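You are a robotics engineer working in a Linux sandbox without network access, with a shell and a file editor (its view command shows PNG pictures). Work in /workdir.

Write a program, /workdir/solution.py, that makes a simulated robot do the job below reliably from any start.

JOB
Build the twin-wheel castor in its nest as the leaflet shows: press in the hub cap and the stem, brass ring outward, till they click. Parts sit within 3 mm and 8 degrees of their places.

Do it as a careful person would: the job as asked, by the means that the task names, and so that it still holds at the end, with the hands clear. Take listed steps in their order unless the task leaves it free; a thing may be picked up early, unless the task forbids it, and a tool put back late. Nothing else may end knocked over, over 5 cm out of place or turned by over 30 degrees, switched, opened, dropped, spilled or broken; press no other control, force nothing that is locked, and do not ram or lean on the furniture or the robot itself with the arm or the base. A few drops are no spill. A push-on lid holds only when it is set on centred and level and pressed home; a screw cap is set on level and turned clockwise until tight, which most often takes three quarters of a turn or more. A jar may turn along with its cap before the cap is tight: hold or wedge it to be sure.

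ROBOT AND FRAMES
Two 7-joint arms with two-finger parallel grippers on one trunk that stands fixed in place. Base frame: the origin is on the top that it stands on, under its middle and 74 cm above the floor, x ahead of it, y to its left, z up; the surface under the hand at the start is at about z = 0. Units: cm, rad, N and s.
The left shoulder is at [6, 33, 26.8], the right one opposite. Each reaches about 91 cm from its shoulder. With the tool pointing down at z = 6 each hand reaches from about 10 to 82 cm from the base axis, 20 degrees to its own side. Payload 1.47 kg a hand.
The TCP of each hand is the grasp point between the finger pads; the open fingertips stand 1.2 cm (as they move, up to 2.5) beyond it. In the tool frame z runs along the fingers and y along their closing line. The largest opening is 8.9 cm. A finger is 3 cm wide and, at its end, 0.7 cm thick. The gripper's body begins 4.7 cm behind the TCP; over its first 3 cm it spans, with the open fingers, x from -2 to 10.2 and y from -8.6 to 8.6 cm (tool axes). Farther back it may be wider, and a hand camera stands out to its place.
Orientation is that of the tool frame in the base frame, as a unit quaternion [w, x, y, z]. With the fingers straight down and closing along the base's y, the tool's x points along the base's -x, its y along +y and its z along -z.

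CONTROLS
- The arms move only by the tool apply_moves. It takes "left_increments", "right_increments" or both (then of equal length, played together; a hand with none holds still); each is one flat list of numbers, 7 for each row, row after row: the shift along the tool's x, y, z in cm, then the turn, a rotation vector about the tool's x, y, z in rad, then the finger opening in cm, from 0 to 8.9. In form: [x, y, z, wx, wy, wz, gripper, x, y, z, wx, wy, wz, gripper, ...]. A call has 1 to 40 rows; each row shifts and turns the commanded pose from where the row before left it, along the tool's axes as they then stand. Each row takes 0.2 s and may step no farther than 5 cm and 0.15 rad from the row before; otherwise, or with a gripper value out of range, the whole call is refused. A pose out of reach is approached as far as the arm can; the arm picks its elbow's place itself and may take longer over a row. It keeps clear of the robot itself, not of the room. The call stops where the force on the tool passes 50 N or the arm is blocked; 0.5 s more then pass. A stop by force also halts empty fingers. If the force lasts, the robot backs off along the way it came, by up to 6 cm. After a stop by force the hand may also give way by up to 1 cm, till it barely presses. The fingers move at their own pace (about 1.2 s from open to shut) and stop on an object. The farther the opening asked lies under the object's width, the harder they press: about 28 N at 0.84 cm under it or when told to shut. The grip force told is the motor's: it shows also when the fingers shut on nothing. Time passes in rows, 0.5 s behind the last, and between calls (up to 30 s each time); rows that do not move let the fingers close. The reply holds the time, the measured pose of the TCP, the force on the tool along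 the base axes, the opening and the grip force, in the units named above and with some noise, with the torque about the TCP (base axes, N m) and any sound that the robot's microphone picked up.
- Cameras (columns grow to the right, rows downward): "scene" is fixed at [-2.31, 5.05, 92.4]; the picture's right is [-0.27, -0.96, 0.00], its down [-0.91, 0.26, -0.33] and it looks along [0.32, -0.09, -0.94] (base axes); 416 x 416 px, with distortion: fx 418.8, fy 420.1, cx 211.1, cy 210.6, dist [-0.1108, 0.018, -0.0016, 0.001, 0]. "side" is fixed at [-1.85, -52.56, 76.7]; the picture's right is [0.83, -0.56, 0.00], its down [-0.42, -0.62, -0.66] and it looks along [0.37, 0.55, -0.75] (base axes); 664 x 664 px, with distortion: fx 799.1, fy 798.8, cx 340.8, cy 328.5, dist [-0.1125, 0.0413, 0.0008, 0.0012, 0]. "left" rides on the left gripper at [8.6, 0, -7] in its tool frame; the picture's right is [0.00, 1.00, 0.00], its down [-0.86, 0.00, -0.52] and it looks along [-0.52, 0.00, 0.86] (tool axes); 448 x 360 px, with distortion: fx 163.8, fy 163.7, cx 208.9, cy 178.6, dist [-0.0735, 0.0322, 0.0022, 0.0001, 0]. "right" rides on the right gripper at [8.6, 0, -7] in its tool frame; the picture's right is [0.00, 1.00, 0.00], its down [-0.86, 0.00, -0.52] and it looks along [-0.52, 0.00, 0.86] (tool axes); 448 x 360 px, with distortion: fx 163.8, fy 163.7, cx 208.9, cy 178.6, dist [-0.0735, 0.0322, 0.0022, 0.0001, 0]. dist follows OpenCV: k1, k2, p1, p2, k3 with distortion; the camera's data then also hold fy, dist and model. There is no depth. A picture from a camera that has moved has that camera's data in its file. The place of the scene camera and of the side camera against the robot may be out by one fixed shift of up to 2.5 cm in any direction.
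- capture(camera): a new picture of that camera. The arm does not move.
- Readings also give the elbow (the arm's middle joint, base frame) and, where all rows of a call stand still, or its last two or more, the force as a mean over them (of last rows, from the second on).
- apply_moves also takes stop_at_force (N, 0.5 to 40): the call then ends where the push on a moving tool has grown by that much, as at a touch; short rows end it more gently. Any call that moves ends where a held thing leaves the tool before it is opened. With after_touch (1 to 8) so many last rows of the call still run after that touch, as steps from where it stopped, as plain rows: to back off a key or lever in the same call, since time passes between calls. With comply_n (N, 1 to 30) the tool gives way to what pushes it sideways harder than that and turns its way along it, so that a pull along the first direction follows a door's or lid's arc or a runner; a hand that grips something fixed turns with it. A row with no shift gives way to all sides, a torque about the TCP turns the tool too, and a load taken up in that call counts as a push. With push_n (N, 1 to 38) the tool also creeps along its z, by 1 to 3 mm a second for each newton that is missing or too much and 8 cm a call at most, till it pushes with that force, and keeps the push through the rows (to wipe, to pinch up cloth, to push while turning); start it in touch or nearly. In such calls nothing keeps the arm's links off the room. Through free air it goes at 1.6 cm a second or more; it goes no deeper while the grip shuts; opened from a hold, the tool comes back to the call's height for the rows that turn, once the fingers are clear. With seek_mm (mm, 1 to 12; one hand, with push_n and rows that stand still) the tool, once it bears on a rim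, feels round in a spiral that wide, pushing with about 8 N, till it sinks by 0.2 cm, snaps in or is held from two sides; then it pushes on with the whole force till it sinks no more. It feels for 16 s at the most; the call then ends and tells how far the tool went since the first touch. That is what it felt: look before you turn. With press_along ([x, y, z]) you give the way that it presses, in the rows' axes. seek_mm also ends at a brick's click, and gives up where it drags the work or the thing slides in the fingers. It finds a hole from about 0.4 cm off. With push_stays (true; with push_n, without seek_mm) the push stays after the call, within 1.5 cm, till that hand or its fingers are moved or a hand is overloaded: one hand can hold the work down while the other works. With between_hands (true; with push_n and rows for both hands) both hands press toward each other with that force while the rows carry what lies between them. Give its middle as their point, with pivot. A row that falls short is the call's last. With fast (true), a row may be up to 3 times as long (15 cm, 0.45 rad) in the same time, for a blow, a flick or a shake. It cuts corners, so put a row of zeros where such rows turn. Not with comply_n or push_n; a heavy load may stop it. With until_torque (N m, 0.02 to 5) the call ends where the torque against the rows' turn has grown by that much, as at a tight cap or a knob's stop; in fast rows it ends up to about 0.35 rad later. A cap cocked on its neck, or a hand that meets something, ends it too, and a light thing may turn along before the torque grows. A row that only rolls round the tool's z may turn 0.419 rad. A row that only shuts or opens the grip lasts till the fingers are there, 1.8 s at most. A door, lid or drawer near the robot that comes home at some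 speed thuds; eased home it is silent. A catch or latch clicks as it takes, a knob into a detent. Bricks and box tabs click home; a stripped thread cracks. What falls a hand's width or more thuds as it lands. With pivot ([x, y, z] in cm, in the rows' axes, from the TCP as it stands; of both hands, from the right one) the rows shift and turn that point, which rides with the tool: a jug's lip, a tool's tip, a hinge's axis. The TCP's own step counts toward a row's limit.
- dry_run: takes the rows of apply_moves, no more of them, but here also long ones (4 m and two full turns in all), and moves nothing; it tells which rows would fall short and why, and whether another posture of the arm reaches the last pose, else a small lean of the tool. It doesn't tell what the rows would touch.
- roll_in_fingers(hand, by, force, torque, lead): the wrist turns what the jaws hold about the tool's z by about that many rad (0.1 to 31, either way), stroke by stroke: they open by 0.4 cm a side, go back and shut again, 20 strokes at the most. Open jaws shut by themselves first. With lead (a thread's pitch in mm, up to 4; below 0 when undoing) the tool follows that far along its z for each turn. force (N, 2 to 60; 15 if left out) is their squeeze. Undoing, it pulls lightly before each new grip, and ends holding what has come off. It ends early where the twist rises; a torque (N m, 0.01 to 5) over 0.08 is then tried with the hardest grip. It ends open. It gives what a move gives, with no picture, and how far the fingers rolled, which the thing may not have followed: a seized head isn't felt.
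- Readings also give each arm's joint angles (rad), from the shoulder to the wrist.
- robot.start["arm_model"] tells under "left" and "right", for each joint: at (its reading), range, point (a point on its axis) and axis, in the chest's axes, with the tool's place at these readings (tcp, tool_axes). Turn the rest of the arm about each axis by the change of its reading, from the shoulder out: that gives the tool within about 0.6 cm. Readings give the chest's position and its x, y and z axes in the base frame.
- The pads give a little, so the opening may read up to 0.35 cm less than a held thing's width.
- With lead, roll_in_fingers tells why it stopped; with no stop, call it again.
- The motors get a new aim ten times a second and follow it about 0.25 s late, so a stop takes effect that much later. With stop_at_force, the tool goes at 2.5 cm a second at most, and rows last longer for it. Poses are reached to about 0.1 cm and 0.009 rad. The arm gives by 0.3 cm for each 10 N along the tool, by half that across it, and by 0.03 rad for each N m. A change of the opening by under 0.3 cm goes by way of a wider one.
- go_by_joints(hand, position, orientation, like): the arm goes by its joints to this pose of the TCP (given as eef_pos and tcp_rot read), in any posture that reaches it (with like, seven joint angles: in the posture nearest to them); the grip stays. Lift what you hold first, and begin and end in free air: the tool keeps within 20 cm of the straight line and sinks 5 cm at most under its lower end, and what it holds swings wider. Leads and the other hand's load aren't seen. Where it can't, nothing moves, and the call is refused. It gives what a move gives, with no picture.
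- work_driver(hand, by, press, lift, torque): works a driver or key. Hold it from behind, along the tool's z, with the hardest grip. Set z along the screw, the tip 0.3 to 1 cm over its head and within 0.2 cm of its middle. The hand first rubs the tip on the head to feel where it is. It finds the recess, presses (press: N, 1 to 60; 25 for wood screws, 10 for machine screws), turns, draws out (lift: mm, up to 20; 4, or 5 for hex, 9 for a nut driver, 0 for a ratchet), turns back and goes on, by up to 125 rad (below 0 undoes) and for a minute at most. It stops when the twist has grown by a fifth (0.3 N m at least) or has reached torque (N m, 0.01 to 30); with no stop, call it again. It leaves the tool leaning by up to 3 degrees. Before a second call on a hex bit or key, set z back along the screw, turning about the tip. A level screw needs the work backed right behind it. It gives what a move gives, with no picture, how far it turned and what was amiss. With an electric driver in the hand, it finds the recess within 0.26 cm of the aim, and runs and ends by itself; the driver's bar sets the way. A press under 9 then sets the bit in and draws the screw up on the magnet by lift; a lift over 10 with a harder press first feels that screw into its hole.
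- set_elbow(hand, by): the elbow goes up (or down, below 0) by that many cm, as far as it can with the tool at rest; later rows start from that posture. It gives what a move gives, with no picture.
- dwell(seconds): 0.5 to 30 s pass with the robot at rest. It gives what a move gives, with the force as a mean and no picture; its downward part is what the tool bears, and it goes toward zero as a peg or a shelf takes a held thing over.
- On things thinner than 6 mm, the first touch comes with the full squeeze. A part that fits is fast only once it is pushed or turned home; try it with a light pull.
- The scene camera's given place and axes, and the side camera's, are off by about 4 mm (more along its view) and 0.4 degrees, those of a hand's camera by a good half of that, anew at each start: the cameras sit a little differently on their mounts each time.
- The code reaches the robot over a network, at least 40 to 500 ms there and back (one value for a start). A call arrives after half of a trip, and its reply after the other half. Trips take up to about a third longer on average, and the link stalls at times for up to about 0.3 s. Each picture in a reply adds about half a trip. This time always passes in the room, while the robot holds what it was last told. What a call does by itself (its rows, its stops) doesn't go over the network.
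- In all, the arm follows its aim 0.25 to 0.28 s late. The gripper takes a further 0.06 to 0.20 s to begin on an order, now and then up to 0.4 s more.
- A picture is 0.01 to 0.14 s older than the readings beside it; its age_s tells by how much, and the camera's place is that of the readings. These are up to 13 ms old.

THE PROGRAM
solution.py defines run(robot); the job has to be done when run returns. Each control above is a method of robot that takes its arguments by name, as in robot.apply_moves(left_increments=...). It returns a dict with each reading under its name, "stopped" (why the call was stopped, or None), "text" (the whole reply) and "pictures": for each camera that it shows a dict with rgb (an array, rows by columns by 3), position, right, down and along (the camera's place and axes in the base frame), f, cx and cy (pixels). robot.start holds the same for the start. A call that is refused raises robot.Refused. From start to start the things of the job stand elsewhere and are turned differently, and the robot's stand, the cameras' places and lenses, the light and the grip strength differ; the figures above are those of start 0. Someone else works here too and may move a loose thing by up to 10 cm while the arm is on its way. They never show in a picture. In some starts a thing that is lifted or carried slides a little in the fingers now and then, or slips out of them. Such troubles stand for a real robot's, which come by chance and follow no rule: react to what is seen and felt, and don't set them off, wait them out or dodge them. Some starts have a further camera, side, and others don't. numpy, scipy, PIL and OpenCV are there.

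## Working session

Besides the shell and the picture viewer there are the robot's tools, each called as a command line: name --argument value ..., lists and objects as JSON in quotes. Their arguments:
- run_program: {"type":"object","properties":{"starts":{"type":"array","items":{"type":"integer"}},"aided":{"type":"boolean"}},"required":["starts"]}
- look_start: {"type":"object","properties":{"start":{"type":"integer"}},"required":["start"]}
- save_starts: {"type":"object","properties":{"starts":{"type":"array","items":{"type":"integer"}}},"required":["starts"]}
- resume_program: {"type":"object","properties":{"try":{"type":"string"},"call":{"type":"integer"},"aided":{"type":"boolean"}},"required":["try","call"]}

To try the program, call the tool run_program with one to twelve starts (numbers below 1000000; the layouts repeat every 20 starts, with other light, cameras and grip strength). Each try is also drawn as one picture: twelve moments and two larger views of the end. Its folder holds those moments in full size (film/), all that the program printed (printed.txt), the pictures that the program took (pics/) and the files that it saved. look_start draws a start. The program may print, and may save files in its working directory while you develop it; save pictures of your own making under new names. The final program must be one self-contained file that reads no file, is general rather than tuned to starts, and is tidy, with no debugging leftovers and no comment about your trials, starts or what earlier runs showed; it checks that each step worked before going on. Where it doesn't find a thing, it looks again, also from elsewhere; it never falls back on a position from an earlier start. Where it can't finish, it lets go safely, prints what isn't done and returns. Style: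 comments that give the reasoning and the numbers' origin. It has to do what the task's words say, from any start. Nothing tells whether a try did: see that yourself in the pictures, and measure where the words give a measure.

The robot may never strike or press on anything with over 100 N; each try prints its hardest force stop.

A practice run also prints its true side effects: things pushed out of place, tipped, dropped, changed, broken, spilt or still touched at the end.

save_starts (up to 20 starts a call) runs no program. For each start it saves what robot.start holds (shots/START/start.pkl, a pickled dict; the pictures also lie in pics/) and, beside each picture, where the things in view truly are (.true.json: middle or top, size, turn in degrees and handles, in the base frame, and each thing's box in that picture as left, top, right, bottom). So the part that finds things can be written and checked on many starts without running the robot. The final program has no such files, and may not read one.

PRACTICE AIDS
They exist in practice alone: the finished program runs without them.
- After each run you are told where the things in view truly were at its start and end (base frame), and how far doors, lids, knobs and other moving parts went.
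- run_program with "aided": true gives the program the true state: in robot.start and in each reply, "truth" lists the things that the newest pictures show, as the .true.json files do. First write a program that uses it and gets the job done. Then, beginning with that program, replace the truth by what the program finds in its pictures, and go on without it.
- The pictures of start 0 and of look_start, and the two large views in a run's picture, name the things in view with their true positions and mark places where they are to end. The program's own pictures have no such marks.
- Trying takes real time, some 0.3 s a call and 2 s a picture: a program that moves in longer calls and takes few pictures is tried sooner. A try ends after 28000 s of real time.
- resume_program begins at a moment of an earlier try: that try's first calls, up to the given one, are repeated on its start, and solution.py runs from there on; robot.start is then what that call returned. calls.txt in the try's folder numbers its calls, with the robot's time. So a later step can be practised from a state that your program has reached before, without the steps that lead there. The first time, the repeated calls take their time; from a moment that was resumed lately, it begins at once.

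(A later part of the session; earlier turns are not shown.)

```bash
cd /workdir; cat src/c_view.py src/d_find.py
```

```text
# ------------------------------------------------------------------- the hand

CAMERA_ON_TOOL = Pose((8.6, 0, -7.0), np.array([[0, -0.8552, -0.5183], [1, 0, 0], [0, -0.5183, 0.8552]]))
WIDEST = 8.9


def finger_reach(opening):
    """How far the tips stand beyond the TCP: they swing on 5.5 cm links, 1.2 cm open, 2.5 cm shut."""
    return np.sqrt(5.5 ** 2 - (opening / 2 - 0.9) ** 2) - 3.0


def hand_boxes(opening, shut=None):
    """The hand as boxes in the tool frame: x from, x to, |y| from, |y| to, lowest z.

    With `shut`, the boxes hold all that the fingers sweep as they close to that width.
    """
    shut = opening if shut is None else shut
    pad, tip = opening / 2, finger_reach(shut)
    return np.array([(-1.5, 1.5, shut / 2, pad + 0.7, tip),          # the thin end of a finger
                     (-1.5, 1.5, pad, pad + 1.4, tip - 0.8),         # the rest of it
                     (-1.5, 1.5, pad, pad + 3.2, tip - 4.2),         # its knuckle
                     (-1.0, 1.0, pad, pad + 5.2, tip - 5.8),         # its link
                     (-2.7, 2.7, 0.0, 5.4, -4.5),                    # body
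                     (-3.9, 3.9, 0.0, 5.4, -7.5),
                     (-5.8, 0.0, 0.0, 1.6, -7.9),                    # box on its back
                     (3.0, 11.0, 0.0, 1.7, -6.3),                    # camera
                     (-6.0, 6.0, 0.0, 6.0, -16.0)])                  # wrist


def clearance(tool, boxes, points):
    """Least distance from boxes on the tool to some points; each box reaches back without end."""
    x, y, z = tool.inv(points).T[:, :, None]
    x0, x1, y0, y1, lowest = boxes.T
    gaps = np.stack([np.maximum(x0 - x, x - x1), np.maximum(y0 - abs(y), abs(y) - y1), z - lowest])
    return np.min(np.linalg.norm(np.maximum(gaps, 0), axis=0) + np.minimum(gaps.max(0), 0), initial=9.0)


def height_of(tool, boxes):
    """How far boxes on the tool are above the table."""
    return min(tool(np.c_[boxes[:, side], np.zeros(len(boxes)), boxes[:, 4]])[:, 2].min() for side in (0, 1))


# ------------------------------------------------------------------- pictures

def sample(image, pixels):
    """Bilinear values of an image at an array of (column, row) places."""
    where = pixels.reshape(-1, 2).T[::-1]
    planes = image.reshape(image.shape[:2] + (-1,))
    values = [ndimage.map_coordinates(planes[..., k], where, order=1, mode="nearest") for k in range(planes.shape[2])]
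    return np.stack(values, -1).reshape(pixels.shape[:-1] + image.shape[2:])


class View:
    """A hand camera's picture, with the tool pose at which it was taken."""

    def __init__(self, picture, tool, opening, mount):
        self.tool, self.opening = tool, opening
        self.focal = np.array([picture["f"], picture.get("fy", picture["f"])])
        self.centre = np.array([picture["cx"], picture["cy"]]) - 0.5    # pixel middles at whole numbers
        self.dist = np.array(picture.get("dist", np.zeros(5)), float)
        self.remount(mount)
        rgb = np.asarray(picture["rgb"], np.float32)
        lens = np.array([[self.focal[0], 0, self.centre[0]], [0, self.focal[1], self.centre[1]], [0, 0, 1]])
        pixels = np.float32(np.dstack(np.meshgrid(np.arange(rgb.shape[1]), np.arange(rgb.shape[0]))))
        self.rays = cv2.undistortPoints(pixels.reshape(-1, 1, 2), lens, self.dist, P=lens).reshape(pixels.shape)
        self.open_view = self._clear_of_hand(rgb.shape[:2])
        self._compare_with_table(rgb)

    def remount(self, mount):
        self.camera = self.tool @ CAMERA_ON_TOOL @ Pose.nudge(mount)

    def project(self, points):
        local = (np.asarray(points, float) - self.camera.pos) @ self.camera.rot
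        depth = np.maximum(local[..., 2], 0.05)
        x, y = np.clip(local[..., 0] / depth, -3, 3), np.clip(local[..., 1] / depth, -3, 3)
        k1, k2, p1, p2, k3 = self.dist
        r2 = x * x + y * y
        gain = 1 + r2 * (k1 + r2 * (k2 + r2 * k3))
        return np.stack([x * gain + 2 * p1 * x * y + p2 * (r2 + 2 * x * x),
                         y * gain + p1 * (r2 + 2 * y * y) + 2 * p2 * x * y], -1) * self.focal + self.centre

    def scale(self, point):
        """Pixels per cm at a point."""
        return self.focal[0] / max((point - self.camera.pos) @ self.camera.rot[:, 2], 1.0)

    def sees(self, pixels):
        return sample(self.open_view, pixels) > 0.5

    def clear_of(self, things, grow=0):
        """The open view less the outlines of some convex point sets."""
        usable = self.open_view.copy()
        for points in things:
            usable[self.hull(points, grow)] = 0
        return usable

    def hull(self, points, grow=0):
        """Mask of the convex hull of those of the points that lie before the camera."""
        local = self.camera.inv(points)
        local = local[local[:, 2] > 0.5]
        mask = np.zeros(self.rays.shape[:2], np.uint8)
        if len(local):
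            # Straight edges are drawn without distortion, and the mask is then bent like the picture.
            corners = np.round(local[:, :2] / local[:, 2:] * self.focal + self.centre).astype(np.int32)
            canvas = np.zeros(np.add(mask.shape, 60), np.uint8)
            cv2.fillConvexPoly(canvas, cv2.convexHull(corners + 30), 1)
            mask = cv2.remap(canvas, self.rays + 30, None, cv2.INTER_NEAREST)
        return cv2.dilate(mask, np.ones((2 * grow + 1,) * 2, np.uint8)) > 0

    def _clear_of_hand(self, size):
        clear = np.zeros(size, bool)
        clear[2:int(self.centre[1] + 0.66 * self.focal[1]), 2:-2] = True    # lower down is the hand's body
        for x0, x1, y0, y1, tip in hand_boxes(self.opening)[:3]:
            for sign in (1, -1):
                corners = [(x, sign * y, z) for x in (x0, x1) for y, z in
                           ((y0, tip), (y1, tip), (y0, -6.0), (y1 + 1.5, -6.0))]
                clear &= ~self.hull(self.tool(corners), 1)
        return clear.astype(np.float32)

    def _compare_with_table(self, rgb):
        """Cues that ignore exposure, colour cast and shadow: log colour ratios against the green top."""
        logs = np.log(cv2.GaussianBlur(rgb, (0, 0), 0.8) + 6)
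        green = logs @ np.float32([-0.5, 1, -0.5])
        clear = self.open_view > 0
        # Grey things are 0.15 to 0.2 less green than the top, which is the greenest large area.
        table = clear & (green > np.percentile(green[clear], 85) - 0.075)
        typical = np.median(logs[table], axis=0)
        weight = table.astype(np.float32)
        local = ((cv2.GaussianBlur(logs * weight[..., None], (0, 0), 14) + 0.02 * typical)
                 / (cv2.GaussianBlur(weight, (0, 0), 14)[..., None] + 0.02))
        ratio = logs - local
        blue = np.clip((ratio[..., 2] - ratio[..., 0] - 0.15) / 0.5, 0, 1)
        grey = np.clip(ratio @ np.float32([0.5, -1, 0.5]) / 0.16, 0, 1)
        # The walls of black parts mirror the green, but are darker than any shadow.
        black = np.clip((-ratio.mean(2) - 0.4) / 0.4, 0, 1) * (1 - blue)
        # White balance: the top gets its colour under neutral light.
        self.image = rgb * (np.float32([0.90, 1.12, 0.97]) / np.maximum(np.exp(typical) - 6, 10))
        brass = np.clip((self.image @ np.float32(-LESS_BRASS) / (self.image.mean(2) + 0.1) - 0.1) / 0.3, 0, 1)
        # Bright steel has no colour of its own, but differs from the median of its surroundings.
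        thin = np.abs(logs - np.log(cv2.medianBlur(rgb.astype(np.uint8), 23) + 6.0)).max(2)
        self.cues = {"blue": blue, "grey": grey * (1 - blue), "dark": np.maximum(black, grey * (1 - blue)),
                     "black": black, "brass": brass, "thin": np.clip(thin / 0.2, 0, 1).astype(np.float32)}

    def in_picture(self, edges, pose):
        """Pixel places and outward unit normals of a shape's edges."""
        points = pose(edges.points)
        pixels = self.project(points)
        along = unit(self.project(points + 0.02 * edges.tangents @ pose.rot.T) - pixels)
        normals = along[:, ::-1] * [1, -1]
        outward = self.project(points + 0.02 * edges.outward @ pose.rot.T) - pixels
        return pixels, normals * np.where(np.sum(normals * outward, 1) < 0, -1, 1)[:, None]

    def trace(self, shape, pose, reach):
        """Finds each edge point's colour step within `reach` pixels along its normal.

        Returns the edges in sight, where their steps lie, their normals and which were found.
        """
        edges = shape.edges(pose.inv(self.camera.pos))
        pixels, normals = self.in_picture(edges, pose)
        seen = self.sees(pixels + normals) & self.sees(pixels - normals)
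        edges, pixels, normals = edges.only(seen), pixels[seen], normals[seen]
        offsets = np.arange(-reach - 1.5, reach + 1.6, 0.5)
        lines = pixels[:, None] + offsets[:, None] * normals[:, None]
        across = 0.7 * (normals[:, ::-1] * [1, -1])[:, None]
        colours = sum(sample(self.image, lines + k * across) for k in (-1, 0, 1)) / 3
        profile = np.einsum("nsc,nc->ns", colours, edges.colour)
        slope = profile[:, 4:] + profile[:, 3:-1] - profile[:, 1:-3] - profile[:, :-4]
        offsets = offsets[2:-2]
        best = 1 + np.argmax((slope * np.exp(-0.3 * (offsets / reach) ** 2))[:, 1:-1], axis=1)
        before, peak, after = (slope[np.arange(len(best)), best + k] for k in (-1, 0, 1))
        shift = offsets[best] + 0.5 * np.clip(0.5 * (before - after) / np.minimum(before - 2 * peak + after, -1e-6), -1, 1)
        found = (peak > 0.05) & (peak >= np.maximum(before, after) - 0.01)
        return edges, pixels + shift[:, None] * normals, normals, found


def fit(view, shape, place, start, spread, reaches=(3.0, 2.0, 1.5)):
    """Adjusts the parameters of place(parameters) -> Pose till the shape's edges meet the picture's.

    `spread` is how far each parameter is expected to lie from `start`.  Returns the
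    parameters and the share of the edge points in sight that agree within 0.8 pixel.
    """
    start = values = np.array(start, float)
    agreement = 0.0
    for reach in reaches:
        edges, targets, normals, found = view.trace(shape, place(values), reach)
        if found.sum() < 10:
            return values, 0.0

        def misses(trial):
            return np.sum((view.project(place(trial)(edges.points)) - targets) * normals, 1)[found]

        def cost(trial):
            # Cauchy weighting, so that glints and neighbours count little.
            miss = misses(trial) / (0.25 * reach)
            return np.r_[np.sign(miss) * np.sqrt(np.log1p(miss ** 2)), (trial - start) / spread]

        values = least_squares(cost, values, method="lm", x_scale=np.array(spread, float), max_nfev=60).x
        agreement = np.sum(np.abs(misses(values)) < 0.8) / len(found)
    return values, agreement


# ------------------------------------------------------------ finding things

class Sighting:
    """A shape's placement, how well it fitted, and the pixels per cm at which it was seen."""

    def __init__(self, shape, pose, quality, scale):
        self.shape, self.pose, self.quality, self.scale = shape, pose, quality, scale

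    @property
    def middle(self):
        return self.pose(self.shape.middle)

    @property
    def body(self):
        return self.pose(self.shape.body)

    def overlaps(self, other):
        return np.linalg.norm((self.middle - other.middle)[:2]) < 0.75 * (self.shape.radius + other.shape.radius)


def contrast(view, shape, pose, shifts, usable):
    """For each pixel shift of the silhouette: how much more of the shape's cue lies inside than outside."""
    edges = shape.edges(pose.inv(view.camera.pos))
    pixels, normals = view.in_picture(edges.only(edges.rim), pose)
    step = max(2.0, 0.3 * view.scale(pose.pos)) * normals
    inner, outer = pixels - step + shifts[:, None], pixels + step + shifts[:, None]
    cue = view.cues[shape.cue]
    seen = sample(usable, inner) * sample(usable, outer)
    return np.sum((sample(cue, inner) - sample(cue, outer)) * seen, 1) / np.maximum(seen.sum(1), 0.6 * len(pixels))


def locate(view, shape, around, within, usable=None, yaws=None, z=0.0):
    """The best placement of a shape that lies flat with its middle about `within` of `around`."""
    usable = view.open_view if usable is None else usable
    centre = np.r_[around[:2], z + shape.middle[2]]
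    count = int(np.ceil(within / 0.25))
    grid = patch(-within, within, -within, within, 0.0, within / count)
    shifts = view.project(centre + grid) - view.project(centre)
    best = (-np.inf, None)
    for yaw in shape.yaws if yaws is None else yaws:
        pose = Pose.flat(0, 0, yaw)
        pose = pose.moved(centre - pose(shape.middle))
        scores = contrast(view, shape, pose, shifts, usable)
        if shape is STEM:
            scores += 0.5 * brassiness(view, pose, shifts)
        if scores.max() > best[0]:
            best = (scores.max(), np.r_[(pose.pos + grid[scores.argmax()])[:2], yaw])
    spread = (0.3, 0.3, 0.1 if len(shape.yaws) > 1 else 1e-4)
    reach = float(np.clip(0.3 * view.scale(centre), 1.5, 4.0))
    values, agreement = fit(view, shape, lambda v: Pose.flat(*v, z), best[1], spread, (reach, 2.0, 1.5))
    pose = Pose.flat(*values, z)
    quality = contrast(view, shape, pose, np.zeros((1, 2)), usable)[0] * (1 + agreement) / 2
    if shape is STEM:
        quality += brassiness(view, pose)[0]
    return Sighting(shape, pose, quality, view.scale(centre))


def brassiness(view, pose, shifts=np.zeros((1, 2))):
    """How much yellower a stem is at its ring's place than at the same place on its other end."""
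    def yellow(y):
        colour = sample(view.image, view.project(pose([(x, y, STEM_AXIS + 0.5) for x in (-0.2, 0, 0.2)]))
                        + shifts[:, None]).mean(1)
        return -(colour @ LESS_BRASS) / (colour.mean(1) + 0.1)
    return np.clip(yellow(RING_AT) - yellow(-RING_AT), -0.5, 0.5)


def has_shank(view, pose):
    """Whether a blue disc is the pin's head: the shank cuts a notch into it and differs from both flanks."""
    def blue(points):
        return sample(view.cues["blue"], view.project(points))

    def axis(low, high):
        return pose(at_height(np.zeros((12, 2)), np.linspace(low, high, 12)))

    disc = np.percentile(blue(pose(at_height(circle(0.8, 12)[0], PIN_HEAD))), 70)
    notch = 1 - blue(axis(0.55, 1.1)).mean() / max(disc, 0.1)
    side = unit(np.cross(view.camera.pos - pose.pos, pose.rot[:, 2]) + 1e-6)
    lanes = sample(view.image, view.project(axis(2.0, PIN_LENGTH)[:, None] + np.outer([-0.9, -0.2, 0, 0.2, 0.9], side)))
    apart = np.minimum(*(np.linalg.norm(lanes[:, 1:4] - lanes[:, k, None], axis=2) for k in (0, 4))).max(1)
    return notch + 1.5 * min(np.mean(apart * (1 - blue(axis(2.0, PIN_LENGTH)))), 0.3) > 0.7


class TopMap:
    """The table top as a grid of 0.25 cm cells, onto which a picture's cues can be laid."""
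    CELL = 0.25
    x, y = np.meshgrid(np.arange(0, 66, CELL), np.arange(-56, 56, CELL), indexing="ij")

    @classmethod
    def of(cls, view, images, z):
        pixels = view.project(np.stack([cls.x, cls.y, np.full_like(cls.x, z)], -1)).astype(np.float32)
        return [cv2.remap(image, pixels[..., 0], pixels[..., 1], cv2.INTER_LINEAR) for image in images]

    @classmethod
    def mean_over(cls, values, weight, region, least):
        """At each cell, the weighted mean of the values over region(dx, dy) about it."""
        span = np.arange(-96, 97) * cls.CELL
        kernel = region(*np.meshgrid(span, span, indexing="ij")).astype(np.float32)
        rows, columns = (np.abs(np.nonzero(kernel.any(axis))[0] - 96).max() for axis in (1, 0))
        kernel = kernel[96 - rows:97 + rows, 96 - columns:97 + columns] / kernel.sum()
        total, share = (cv2.filter2D(image, -1, kernel, borderType=cv2.BORDER_CONSTANT)
                        for image in (values * weight, weight))
        return total / np.maximum(share, least)

    @classmethod
    def peaks(cls, score, floor, count):
        found = np.argwhere((score == ndimage.maximum_filter(score, 9)) & (score > floor))
        found = found[np.argsort(-score[tuple(found.T)])][:count]
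        return [np.array([cls.x[i, j], cls.y[i, j]]) for i, j in found]


def find_nest(view):
    """The plate is the one grey rectangle of its size with green all round it."""
    grey, seen = TopMap.of(view, (view.cues["grey"], view.open_view), PLATE_TOP)
    score = (TopMap.mean_over(grey, seen, lambda x, y: (abs(x) < 4) & (abs(y) < 5.8), 0.9)
             - TopMap.mean_over(grey, seen, lambda x, y: abs(np.maximum(abs(x) - 4.8, abs(y) - 6.6) - 1.2) < 0.6, 0.5))
    found = [locate(view, PLATE, peak, 1.5) for peak in TopMap.peaks(score, 0.35, 3)]
    return max(found, key=lambda sighting: sighting.quality, default=None)


def find_leaflet(views, nest):
    """The middle of the leaflet's foot: a 42 cm line with green before it and paper behind."""
    grey = seen = 0
    for view in views:
        cue, weight = TopMap.of(view, (view.cues["grey"], view.clear_of([nest(PLATE.body)], 1)), 0.0)
        grey, seen = grey + cue * weight, seen + weight
    grey, seen = grey / np.maximum(seen, 1e-3), np.minimum(seen, 1) * (TopMap.x > 20)
    best = (0.35, None)
    for yaw in np.radians(np.arange(-30, 31, 1.5)):
        def strip(near, far, inner, outer):
            def region(x, y):
                depth, aside = x * np.cos(yaw) + y * np.sin(yaw), abs(y * np.cos(yaw) - x * np.sin(yaw))
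                return (depth > near) & (depth < far) & (aside >= inner) & (aside < outer)
            return TopMap.mean_over(grey, seen, region, 0.5)
        half = LEAFLET_WIDTH / 2
        score = strip(0, 1.2, 0, half) - strip(-1.2, 0, 0, half) - 0.1 * strip(0, 1.2, half, half + 2)
        if score.max() > best[0]:
            best = (score.max(), Pose.flat(*TopMap.peaks(score, 0, 1)[0], yaw))
    return best[1]


def leaflet_points(pose):
    """The leaning face and the stand behind it, taken 1 cm wider at each end."""
    half = LEAFLET_WIDTH / 2 + 1
    points = patch(0, LEAFLET_DEPTH, -half, half, 0.0, 0.7)
    points[:, 2] = LEAFLET_HEIGHT * np.minimum(points[:, 0] / LEAFLET_RUN, 1) + 0.3
    return pose(points)


def find_parts(view, hidden):
    """Every loose part that lies in a picture outside the convex point sets `hidden`."""
    usable, sightings = view.clear_of(hidden), []
    for cue, radius, shapes, floor in (("blue", 1.0, (CAP, PIN), 0.25), ("dark", 2.0, (WHEEL, FORK), 0.35),
                                       ("grey", 1.0, (STEM,), 0.12)):
        values, seen = TopMap.of(view, (view.cues[cue], usable), 0.7)
        score = (TopMap.mean_over(values, seen, lambda x, y: np.hypot(x, y) < radius, 0.8)
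                 - TopMap.mean_over(values, seen, lambda x, y: abs(np.hypot(x, y) - radius - 1.8) < 0.5, 0.5))
        for peak in TopMap.peaks(score, floor, 10):
            if any(np.linalg.norm(peak - known.middle[:2]) < known.shape.radius + 0.3 for known in sightings):
                continue
            best = identify(view, [locate(view, shape, peak, 1.0, usable) for shape in shapes])
            if best.quality > LEAST_QUALITY[best.shape] and not any(best.overlaps(known) for known in sightings):
                sightings.append(best)
    return sightings


def identify(view, guesses):
    """Chooses among the shapes that were fitted to one spot."""
    by_shape = {guess.shape: guess for guess in guesses}
    if PIN in by_shape:
        # Pin head and cap are the same blue disc; the shank tells them apart.
        return by_shape[PIN if has_shank(view, by_shape[PIN].pose) else CAP]
    return max(guesses, key=lambda guess: guess.quality)


LEAST_QUALITY = {PLATE: 0.4, WHEEL: 0.4, FORK: 0.4, CAP: 0.35, PIN: 0.3, STEM: 0.3}



# ------------------------------------------------------ finding a fallen part

def colour_spots(views, shape, hidden):
    """Places, at any height up to the top of the work, that have a part's main cue in all views."""
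    cue = shape.marks[0].cue
    radius = {"black": 1.5, "blue": 0.7, "brass": 0.3}[cue]
    usable = [view.clear_of(hidden, 2) for view in views]
    heights, scores = np.arange(0.8, 8, 0.7), []
    for z in heights:
        total, weight = np.sum([TopMap.of(view, (view.cues[cue] * clear, clear), z)
                                for view, clear in zip(views, usable)], axis=0)
        # One view alone doesn't tell the height, so it counts less than two that agree.
        scores.append(TopMap.mean_over(total / np.maximum(weight + 0.5, 2), np.ones_like(total),
                                       lambda x, y: np.hypot(x, y) < radius, 1.0))
    scores = np.array(scores) * (TopMap.x > 4)
    return [np.r_[peak, heights[scores[:, TopMap.x[:, 0] == peak[0], TopMap.y[0] == peak[1]].argmax()]]
            for peak in TopMap.peaks(scores.max(0), 0.1, 3)]


def any_pose(views, shape, around, hidden):
    """Breeds random poses till a part's marks fall on their cues in every view; gives a Sighting."""
    cues = []
    for view in views:
        usable = view.clear_of(hidden) > 0
        cues.append({mark.cue: cv2.GaussianBlur(np.where(usable, view.cues[mark.cue], np.float32(0.4)), (0, 0), 1)
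                     for mark in shape.marks})
    anchor = shape.marks[0].points.mean(0)

    def score(places, turns):
        matrices, total = turns.as_matrix(), 0
        for mark in shape.marks:
            points = places[:, None] + np.einsum("nij,kj->nki", matrices, mark.points - anchor)
            for view, images in zip(views, cues):
                values = sample(images[mark.cue], view.project(points)).mean(1)
                if mark.facing is not None:
                    facing = np.sum(matrices @ mark.facing * unit(view.camera.pos - places), 1)
                    values = 0.5 + (values - 0.5) * np.clip(4 * facing, 0, 1)
                total += values
            total += len(views) * np.minimum(points[..., 2].min(1), 0)      # nothing lies in the table
        return total / (len(views) * len(shape.marks))

    def breed(seed):
        random = np.random.default_rng(seed)
        places = around + random.normal(0, 0.4 * shape.radius, (2000, 3))
        turns = Rotation.from_quat(random.normal(size=(2000, 4)))
        for spread in np.geomspace(0.5, 0.03, 18):
            parents = np.tile(np.argsort(-score(places, turns))[:60], 8)
            change = random.normal(0, spread, (len(parents), 6)) * (np.arange(len(parents)) >= 60)[:, None]
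            places, turns = places[parents] + change[:, :3], Rotation.from_rotvec(change[:, 3:]) * turns[parents]
        pose = Pose(places[0], turns[0].as_matrix()) @ Pose(-anchor)
        return Sighting(shape, pose, score(places[:1], turns[:1])[0], views[0].scale(around))

    return max(map(breed, range(5)), key=lambda sighting: sighting.quality)
```

```bash
cd /workdir; cat src/e_arm.py src/f_calib.py src/g_scene.py src/h_grasp.py
```

```text
# ------------------------------------------------------------------- the arms

class Trouble(Exception):
    """A step went wrong in a way that a fresh attempt may mend."""


class Arm:
    """One arm, with its hand camera."""

    def __init__(self, robot, side):
        self.robot, self.side = robot, side
        self.sign = 1 if side == "left" else -1
        self.shoulder = np.array([6.0, 33.0 * self.sign])
        self.mount = np.zeros(6)                 # the camera's offset on its mount
        self.nest = None                         # the nest's pose in this arm's readings
        self.opening, self.clicked = WIDEST, False
        self.read(robot.start)
        self.aim = self.tool                     # where the motors hold the tool, on average

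    def read(self, reply):
        def reading(name):
            return reply[f"{self.side}_{name}"]
        w, x, y, z = reading("tcp_rot")
        self.tool = Pose(reading("eef_pos"), Rotation.from_quat([x, y, z, w]).as_matrix())
        self.force = np.array(reply.get(f"{self.side}_mean force", reading("wrist_force")))
        self.width, self.squeeze = reading("width"), reading("finger_force")
        self.roll = reading("joint angles")[6]
        self.stopped, self.text = reply["stopped"], reply["text"]
        self.clicked |= "snap" in self.text

    def rows(self, goals, step, angle=0.14):
        """Straight steps through the goals, inside the limits of 5 cm and 0.15 rad a row."""
        rows, at = [], self.aim
        for goal in goals:
            shift, spin = goal.pos - at.pos, turn_of(at.rot.T @ goal.rot)
            count = int(max(np.linalg.norm(shift) / step, np.linalg.norm(spin) / angle)) + 1
            for k in range(count):
                rows.append([*(shift / count) @ at.rot @ turn(spin * k / count), *spin / count, self.opening])
            at = goal
        return rows

    def play(self, rows, **options):
        for first in range(0, len(rows), 40):
            numbers = [float(number) for row in rows[first:first + 40] for number in row]
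            self.read(self.robot.apply_moves(**{f"{self.side}_increments": numbers}, **options))
            if self.stopped:
                self.aim = self.tool
                break

    def move(self, *goals, step=3.5, guard=None):
        """Goes through the goals; with a guard, it stops where the push has grown by that many N."""
        self.play(self.rows(goals, step), **({"stop_at_force": guard} if guard else {}))
        # Joint friction scatters each arrival by 0.1 cm.  Taking all of that for a lasting
        # offset would make the next move overshoot, so only a part of it is carried over.
        off = goals[-1].inv @ self.tool
        if self.stopped or np.linalg.norm(off.pos) > 0.3:
            self.aim = self.tool
        else:
            self.aim = goals[-1] @ Pose.nudge(0.35 * np.r_[off.pos, turn_of(off.rot)])

    def still(self, count=1):
        return [[0] * 6 + [self.opening]] * count

    def rest(self):
        self.read(self.robot.dwell(seconds=0.5))

    def miss(self, goal):
        """Distance and angle by which the tool is off a pose."""
        return np.linalg.norm(goal.pos - self.tool.pos), np.linalg.norm(turn_of(self.tool.rot.T @ goal.rot))

    def settle(self, goal, within):
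        """Repeats a short move till the tool is that near; it gives up at a touch."""
        for _ in range(8):
            distance, angle = self.miss(goal)
            if (distance < within and angle < 0.012) or np.linalg.norm(self.force) > 4:
                break
            self.move(goal, step=0.3, guard=5)
            if self.stopped:
                break

    def grip(self, opening):
        """Sets the fingers and waits till they have stopped."""
        self.opening = float(np.clip(opening, 0, WIDEST))
        for _ in range(4):
            before = self.width
            self.play(self.still(3))
            if abs(self.width - self.opening) < 0.06 or (abs(self.width - before) < 0.02 and self.squeeze > 5):
                break

    def look(self):
        self.rest()
        picture = self.robot.capture(camera=self.side)["pictures"][self.side]
        return View(picture, self.tool, self.width, self.mount)

    def swing_to(self, goal):
        """The turn about the vertical that leaves the last joint nearest its middle, and where that is.

        The joint takes up the tool's heading relative to the bearing from the shoulder.
        """
        def bearing(pose):
            return np.arctan2(*(pose.pos[:2] - self.shoulder)[::-1])
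        swing = wrap(goal.yaw - self.tool.yaw)
        roll = self.roll + self.sign * (swing - bearing(goal) + bearing(self.tool))
        return swing + self.sign * (wrap(roll) - roll), wrap(roll)

    def easy_heading(self, spot):
        """The tool's heading over a spot that leaves the last joint near its middle."""
        return np.arctan2(*(self.shoulder - spot[:2])[::-1])

    def across(self, goal):
        """Poses a row apart on the straight way to a goal, turning as the last joint allows."""
        start, swing = self.tool, self.swing_to(goal)[0]
        count = int(max(np.linalg.norm(goal.pos - start.pos) / 3.3, np.hypot(swing, goal.lean - start.lean) / 0.13))
        return [tool_pose(*start.pos + t * (goal.pos - start.pos), start.yaw + t * swing,
                          start.lean + t * (goal.lean - start.lean)) for t in np.linspace(0, 1, count + 2)]

    def fly(self, goal, height):
        """Goes up to a height, across, and down to the goal."""
        self.move(*[pose.at_height(max(height, pose.pos[2])) for pose in self.across(goal)], goal)

    def reaches(self, goal):
        """Asks the robot whether it can come down on a pose from above."""
        if abs(self.swing_to(goal)[1]) > 2.9:
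            return False
        path = [pose.at_height(max(20.0, goal.pos[2])) for pose in self.across(goal)]
        rows = self.rows(path[::3] + path[-1:] + [goal.moved(4 * UP), goal], 60.0, 1.0)
        reply = self.robot.dry_run(**{f"{self.side}_increments": [float(n) for row in rows for n in row]})
        return not any("fall short" in key for key in reply)


# ---------------------------------------------------------------- calibration

def screw_in(view, point):
    """Pixel place of the dark cross of the screw near a point, or None."""
    span = np.arange(-24, 25) / 24                                   # 24 samples a cm
    grid = point + np.stack([*np.meshgrid(span, span, indexing="ij"), np.zeros((49, 49))], -1)
    pixels = view.project(grid)
    if not view.sees(pixels[12:-12, 12:-12]).all():
        return None
    light = sample(view.image, pixels) @ LIGHTER
    dark = (ndimage.gaussian_filter(light, 5) - ndimage.gaussian_filter(light, 2.2)) / light.mean()
    i, j = np.array(np.unravel_index(dark[14:-14, 14:-14].argmax(), (21, 21))) + 14
    if dark[i, j] < 0.01 or dark[i, j] < dark[i - 1:i + 2, j - 1:j + 2].max():
        return None
    steps = [0.5 * (a - c) / (a - 2 * b + c) for a, b, c in (dark[i - 1:i + 2, j], dark[i, j - 1:j + 2])]
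    return view.project(grid[i, j] + np.r_[steps, 0] / 24)


def calibrate(views, nest):
    """Camera mount and nest pose that make the plate's screws agree in views from all sides.

    Returns them with the number of screw sightings that agree within 0.6 pixel.
    """
    guesses = [locate(view, PLATE, nest(PLATE.middle), 1.5).pose for view in views]
    values = np.r_[np.zeros(6), nest.pos[:2], nest.yaw]
    for _ in range(2):
        sightings = [(view, screw, screw_in(view, guess(screw))) for view, guess in zip(views, guesses)
                     for screw in SCREWS]
        sightings = [sighting for sighting in sightings if sighting[2] is not None]
        if len(sightings) < 6:
            return values[:6], nest, 0

        def misses(trial):
            for view in views:
                view.remount(trial[:6])
            pose = Pose.flat(*trial[6:])
            return np.array([view.project(pose(screw)) - pixel for view, screw, pixel in sightings])

        def cost(trial, noise):
            miss = misses(trial).ravel() / noise
            return np.r_[np.sign(miss) * np.sqrt(4 * np.log1p(miss ** 2 / 4)), trial[:6] / MOUNT_SPREAD]

        for noise in (2.0, 0.5, 0.15):
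            values = least_squares(cost, values, args=(noise,), method="lm").x
        errors = np.linalg.norm(misses(values), axis=1)
        guesses = [Pose.flat(*values[6:])] * len(views)
    calibrate.errors = errors  #DEV
    return values[:6], guesses[0], int(np.sum(errors < 0.6))


MOUNT_SPREAD = np.array([0.25, 0.25, 0.3, 0.004, 0.004, 0.004])     # "a good half" of 4 mm and 0.4 degrees


# ------------------------------------------------------- what is on the table

# A step: the part, its seat in the nest's frame, the way it goes in, how far before its seat
# it first meets the work, and how near to the seat it comes without being pressed.
Step = namedtuple("Step", "shape seat way entry slack")

PIN_TIP = 0.75 + PIN_LENGTH


def from_above(shape, seat, entry, slack):
    return Step(shape, Pose((0, 0, seat)), -UP, entry - seat, slack)


# The leaflet's order.  The heights follow from the parts' thicknesses and were confirmed by touch.
STEPS = [from_above(PIN, 0.75, PLATE_TOP, 0.2),
         from_above(WHEEL, 1.22, PIN_TIP, 0.3),
         from_above(FORK, 2.73, PIN_TIP, 0.3),
         from_above(WHEEL, 4.52, PIN_TIP, 0.3),
         from_above(CAP, 6.1, PIN_TIP, 0.3),
         Step(STEM, Pose((SOCKET_X, SOCKET_Y - COLLAR_HALF, 3.63 - STEM_AXIS)), np.array([0.0, 1.0, 0.0]),
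              STEM_HALF - COLLAR_HALF, 0.7)]

# The robot's own arm bases, and the foot, bracket and pole of its trunk.
ROBOT = [column(6, 33, 6.6, 30), column(6, -33, 6.6, 30), column(0, 0, 5.2, 7),
         patch(-8, 8, -2.8, 2.8, 11.8, 0.6), column(0, 0, 2, 30)]


class Scene:
    """The nest, the leaflet, how many steps are done, and the loose parts as last seen."""

    def __init__(self, nest, leaflet):
        self.nest, self.leaflet = nest, leaflet_points(leaflet)
        self.done, self.loose = 0, []

    def built(self):
        return [(self.nest @ step.seat)(step.shape.body) for step in STEPS[:self.done]]

    def hidden(self, plate=True):
        """Convex things in whose outline no loose part is looked for."""
        things = ROBOT + [np.vstack([self.leaflet, self.leaflet * [1, 1, 0]])] + self.built()
        things += [self.nest(block(*POST)), self.nest(block(*CRADLE))]
        return things + [self.nest(solid(PLATE.outline[0], PLATE_TOP))] * plate

    def obstacles(self, but=None):
        return np.vstack(ROBOT + [self.leaflet, self.nest(PLATE.body)] + self.built()
                         + [part.body for part in self.loose if part is not but])

    def update(self, view):
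        """Takes in what a picture shows and returns it; a far look doesn't overrule a near one."""
        found = find_parts(view, self.hidden())
        fresh = list(found)
        for old in list(self.loose):
            same = [new for new in fresh if new.overlaps(old)]
            nearer = view.scale(old.middle) > 0.8 * min(old.scale, 8.0)
            in_sight = view.sees(view.project(old.body)).mean() > 0.9
            if same and not nearer and np.linalg.norm(same[0].middle - old.middle) < 1.0:
                fresh.remove(same[0])
            elif same or (nearer and in_sight):
                self.loose.remove(old)
        self.loose += fresh
        return found

    def forget(self, part):
        self.loose = [other for other in self.loose if not other.overlaps(part)]

    def sightings(self, shape):
        """The sightings of a shape, the most convincing first."""
        return sorted((part for part in self.loose if part.shape is shape), key=lambda part: -part.quality)

    def later_parts(self):
        """The sightings that account for the parts of the steps after the present one."""
        later = [step.shape for step in STEPS[self.done + 1:]]
        return [part for shape in set(later) for part in self.sightings(shape)[:later.count(shape)]]

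    def free_spots(self, near):
        """Places on the open table, those with most room round them and near a point first."""
        spots = patch(16, 46, -36, 38, 0.0, 3.0)
        room = cKDTree(self.obstacles()[:, :2]).query(spots[:, :2])[0]
        merit = np.minimum(room, 10) - 0.1 * np.linalg.norm(spots - near, axis=1)
        return [spots[k] for k in np.argsort(-merit) if room[k] > 6]


# ------------------------------------------------------------------- grasping

PAD_DEPTH = 0.45                                 # a grip's point lies this far behind the fingertips
MOST_LEAN = 1.35                                 # beyond this the hand's back meets the table

# A way to take a part: the arm, the tool's pose, the opening on the way down and the Grip.
Plan = namedtuple("Plan", "arm tool opening grip")


def plans(scene, arms, part, grips, leans=(0.0, -0.35), lifts=(0.0,)):
    """Ways to take a part that keep the hand off everything else, best first.

    The grips are in the base frame.  Room round the fingers counts for a way; leaning, an
    off-centre or shallow hold, a long reach and a last joint near its stop count against it.
    """
    obstacles = scene.obstacles(but=part)
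    obstacles = obstacles[np.linalg.norm(obstacles - part.middle, axis=1) < 24]
    ranked = []
    for grip in grips:
        yaws = np.radians(np.arange(0, 360, 15)) if grip.headings is None else set(grip.headings)
        for yaw, lean, shift, lift in product(yaws, leans, {0, grip.play, -grip.play}, lifts):
            tool = tool_pose(0, 0, 0, yaw, lean)
            tool = tool.moved(grip.at - tool([shift, 0, finger_reach(grip.width) - PAD_DEPTH]))
            lift = max(lift, 0.12 - height_of(tool, hand_boxes(grip.width)))
            if lift > max(*lifts, 0.3):
                continue
            tool = tool.moved(lift * UP)
            for slack in (1.0, 0.6, 0.35):
                opening = min(grip.width + 2 * slack, WIDEST)
                room = clearance(tool, hand_boxes(opening, grip.width), obstacles)
                for k, arm in enumerate(arms):
                    roll = abs(arm.swing_to(tool)[1])
                    if room > 0.15 and roll < 2.9 and (grip.headings is None or grip.headings[arm.sign < 0] == yaw):
                        merit = (min(room, 1.2) + slack - 3 * abs(lean) - 0.7 * abs(shift) - 3 * lift
                                 - 0.03 * np.linalg.norm(part.middle[:2] - arm.shoulder) - 0.03 * roll ** 3)
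                        ranked.append((merit, Plan(arm, tool, opening, grip)))
    return [plan for _, plan in sorted(ranked, key=lambda entry: -entry[0])]


def reachable(candidates):
    return next((plan for plan in candidates[:15] if plan.arm.reaches(plan.tool)), None)


def placed(part, grip):
    """A grip of a part that lies flat, in the base frame."""
    headings = grip.headings and tuple(part.pose.yaw + heading for heading in grip.headings)
    return grip._replace(at=part.pose(grip.at), headings=headings)


def tilt_of(part):
    """How far a part is tipped over, and the tool's heading at which pitching up would right it."""
    axis = part.pose.rot[:, 1 if part.shape is STEM else 2]
    if part.shape is WHEEL and axis[2] < 0:
        axis = -axis                             # both faces are alike
    tilt = abs(np.arcsin(axis[2])) if part.shape is STEM else np.arccos(axis[2])
    if part.shape is FORK and tilt > 2.8:
        axis = part.pose.rot[:, 1]               # on its back: over its neck's end, held by its parallel sides
    return tilt, np.arctan2(-axis[1], -axis[0])


def rough_grips(part, yaws):
    """Grips round the middle of a part in any pose, or along the pin's shank."""
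    grips = []
    for yaw in yaws:
        across = np.array([-np.sin(yaw), np.cos(yaw), 0.0])
        if part.shape is PIN:
            grips += [Grip(part.pose([0, 0, z]), 2 * PIN_RADIUS, (yaw, yaw), 1.0) for z in (4.6, 3.0)]
        else:
            extent = (part.body - part.middle) @ across
            grips.append(Grip(part.middle + across * (extent.max() + extent.min()) / 2, np.ptp(extent), (yaw, yaw), 1.0))
    return grips


class Hold:
    """A part in the fingers: its pose in the tool frame."""

    def __init__(self, arm, part):
        self.arm, self.shape, self.width = arm, part.shape, arm.width
        self.pose = arm.tool.inv @ part.pose
        self.reference = None

    def measure(self, grip):
        """Refines the pose of a part just taken by its proper grip, and notes how it looks there."""
        arm, view, before = self.arm, self.arm.look(), self.place
        # The pads centre a part and square it up with the tool; a round one simply counts as squared.
        yaw = arm.tool.yaw - arm.sign * np.pi / 2
        seen = locate(view, self.shape, before(self.shape.middle), 0.5, yaws=[yaw])
        # Along the pads, the look from above and this one err to opposite sides.
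        pose = arm.tool.inv @ Pose.flat(*(seen.pose.pos + before.pos)[:2] / 2, yaw)
        self.pose = pose.moved([0, -pose(grip.at)[1], 0])
        self.reference = self.sag_in(view, [0.0])[0]
        note("took", self.shape.name, arm.side, "yaw", round(np.degrees(arm.tool.yaw)), "lean", round(arm.tool.lean, 2), "open", round(arm.opening, 1), "x", self.pose.pos[0].round(2), "near-far", ((seen.pose.pos - before.pos) @ arm.tool.rot)[:2].round(2), "q", round(seen.quality, 2), "w", self.width)  #DEV

    def tool_for(self, place):
        return place @ self.pose.inv

    @property
    def place(self):
        return self.arm.tool @ self.pose

    @property
    def boxes(self):
        """The hand's boxes and one round the part."""
        x, y, z = self.pose(self.shape.body).T
        return np.vstack([hand_boxes(self.width), (x.min(), x.max(), 0, abs(y).max(), z.max())])

    @property
    def lost(self):
        return self.arm.width < 0.25

    def check(self):
        if self.lost:
            raise Trouble(f"the {self.shape.name} slipped out of the fingers")

    def sag_in(self, view, guesses):
        """How far the part has slid down between the pads, and how well that explains the picture."""
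        fits = [fit(view, self.shape, lambda sag: (view.tool @ self.pose).moved(-sag[0] * UP), [guess], [0.5])
                for guess in guesses]
        sag, agreement = max(fits, key=lambda result: result[1])
        return sag[0], agreement

    def sits_square(self):
        """Looks at the part again and allows for a slide; False if it has tipped or hangs by its edge."""
        sag, agreement = self.sag_in(self.arm.look(), np.arange(0, 1.3, 0.3))
        self.check()
        sag -= self.reference
        true_hold(self, "sag", round(sag, 2), round(agreement, 2), "w", self.arm.width)  #DEV
        square = agreement > 0.5 and sag < 0.6
        if square and sag > 0.15:                # less is within what a new background does to the fit
            self.pose = self.pose.moved(-sag * UP @ self.arm.tool.rot)
        return square
```

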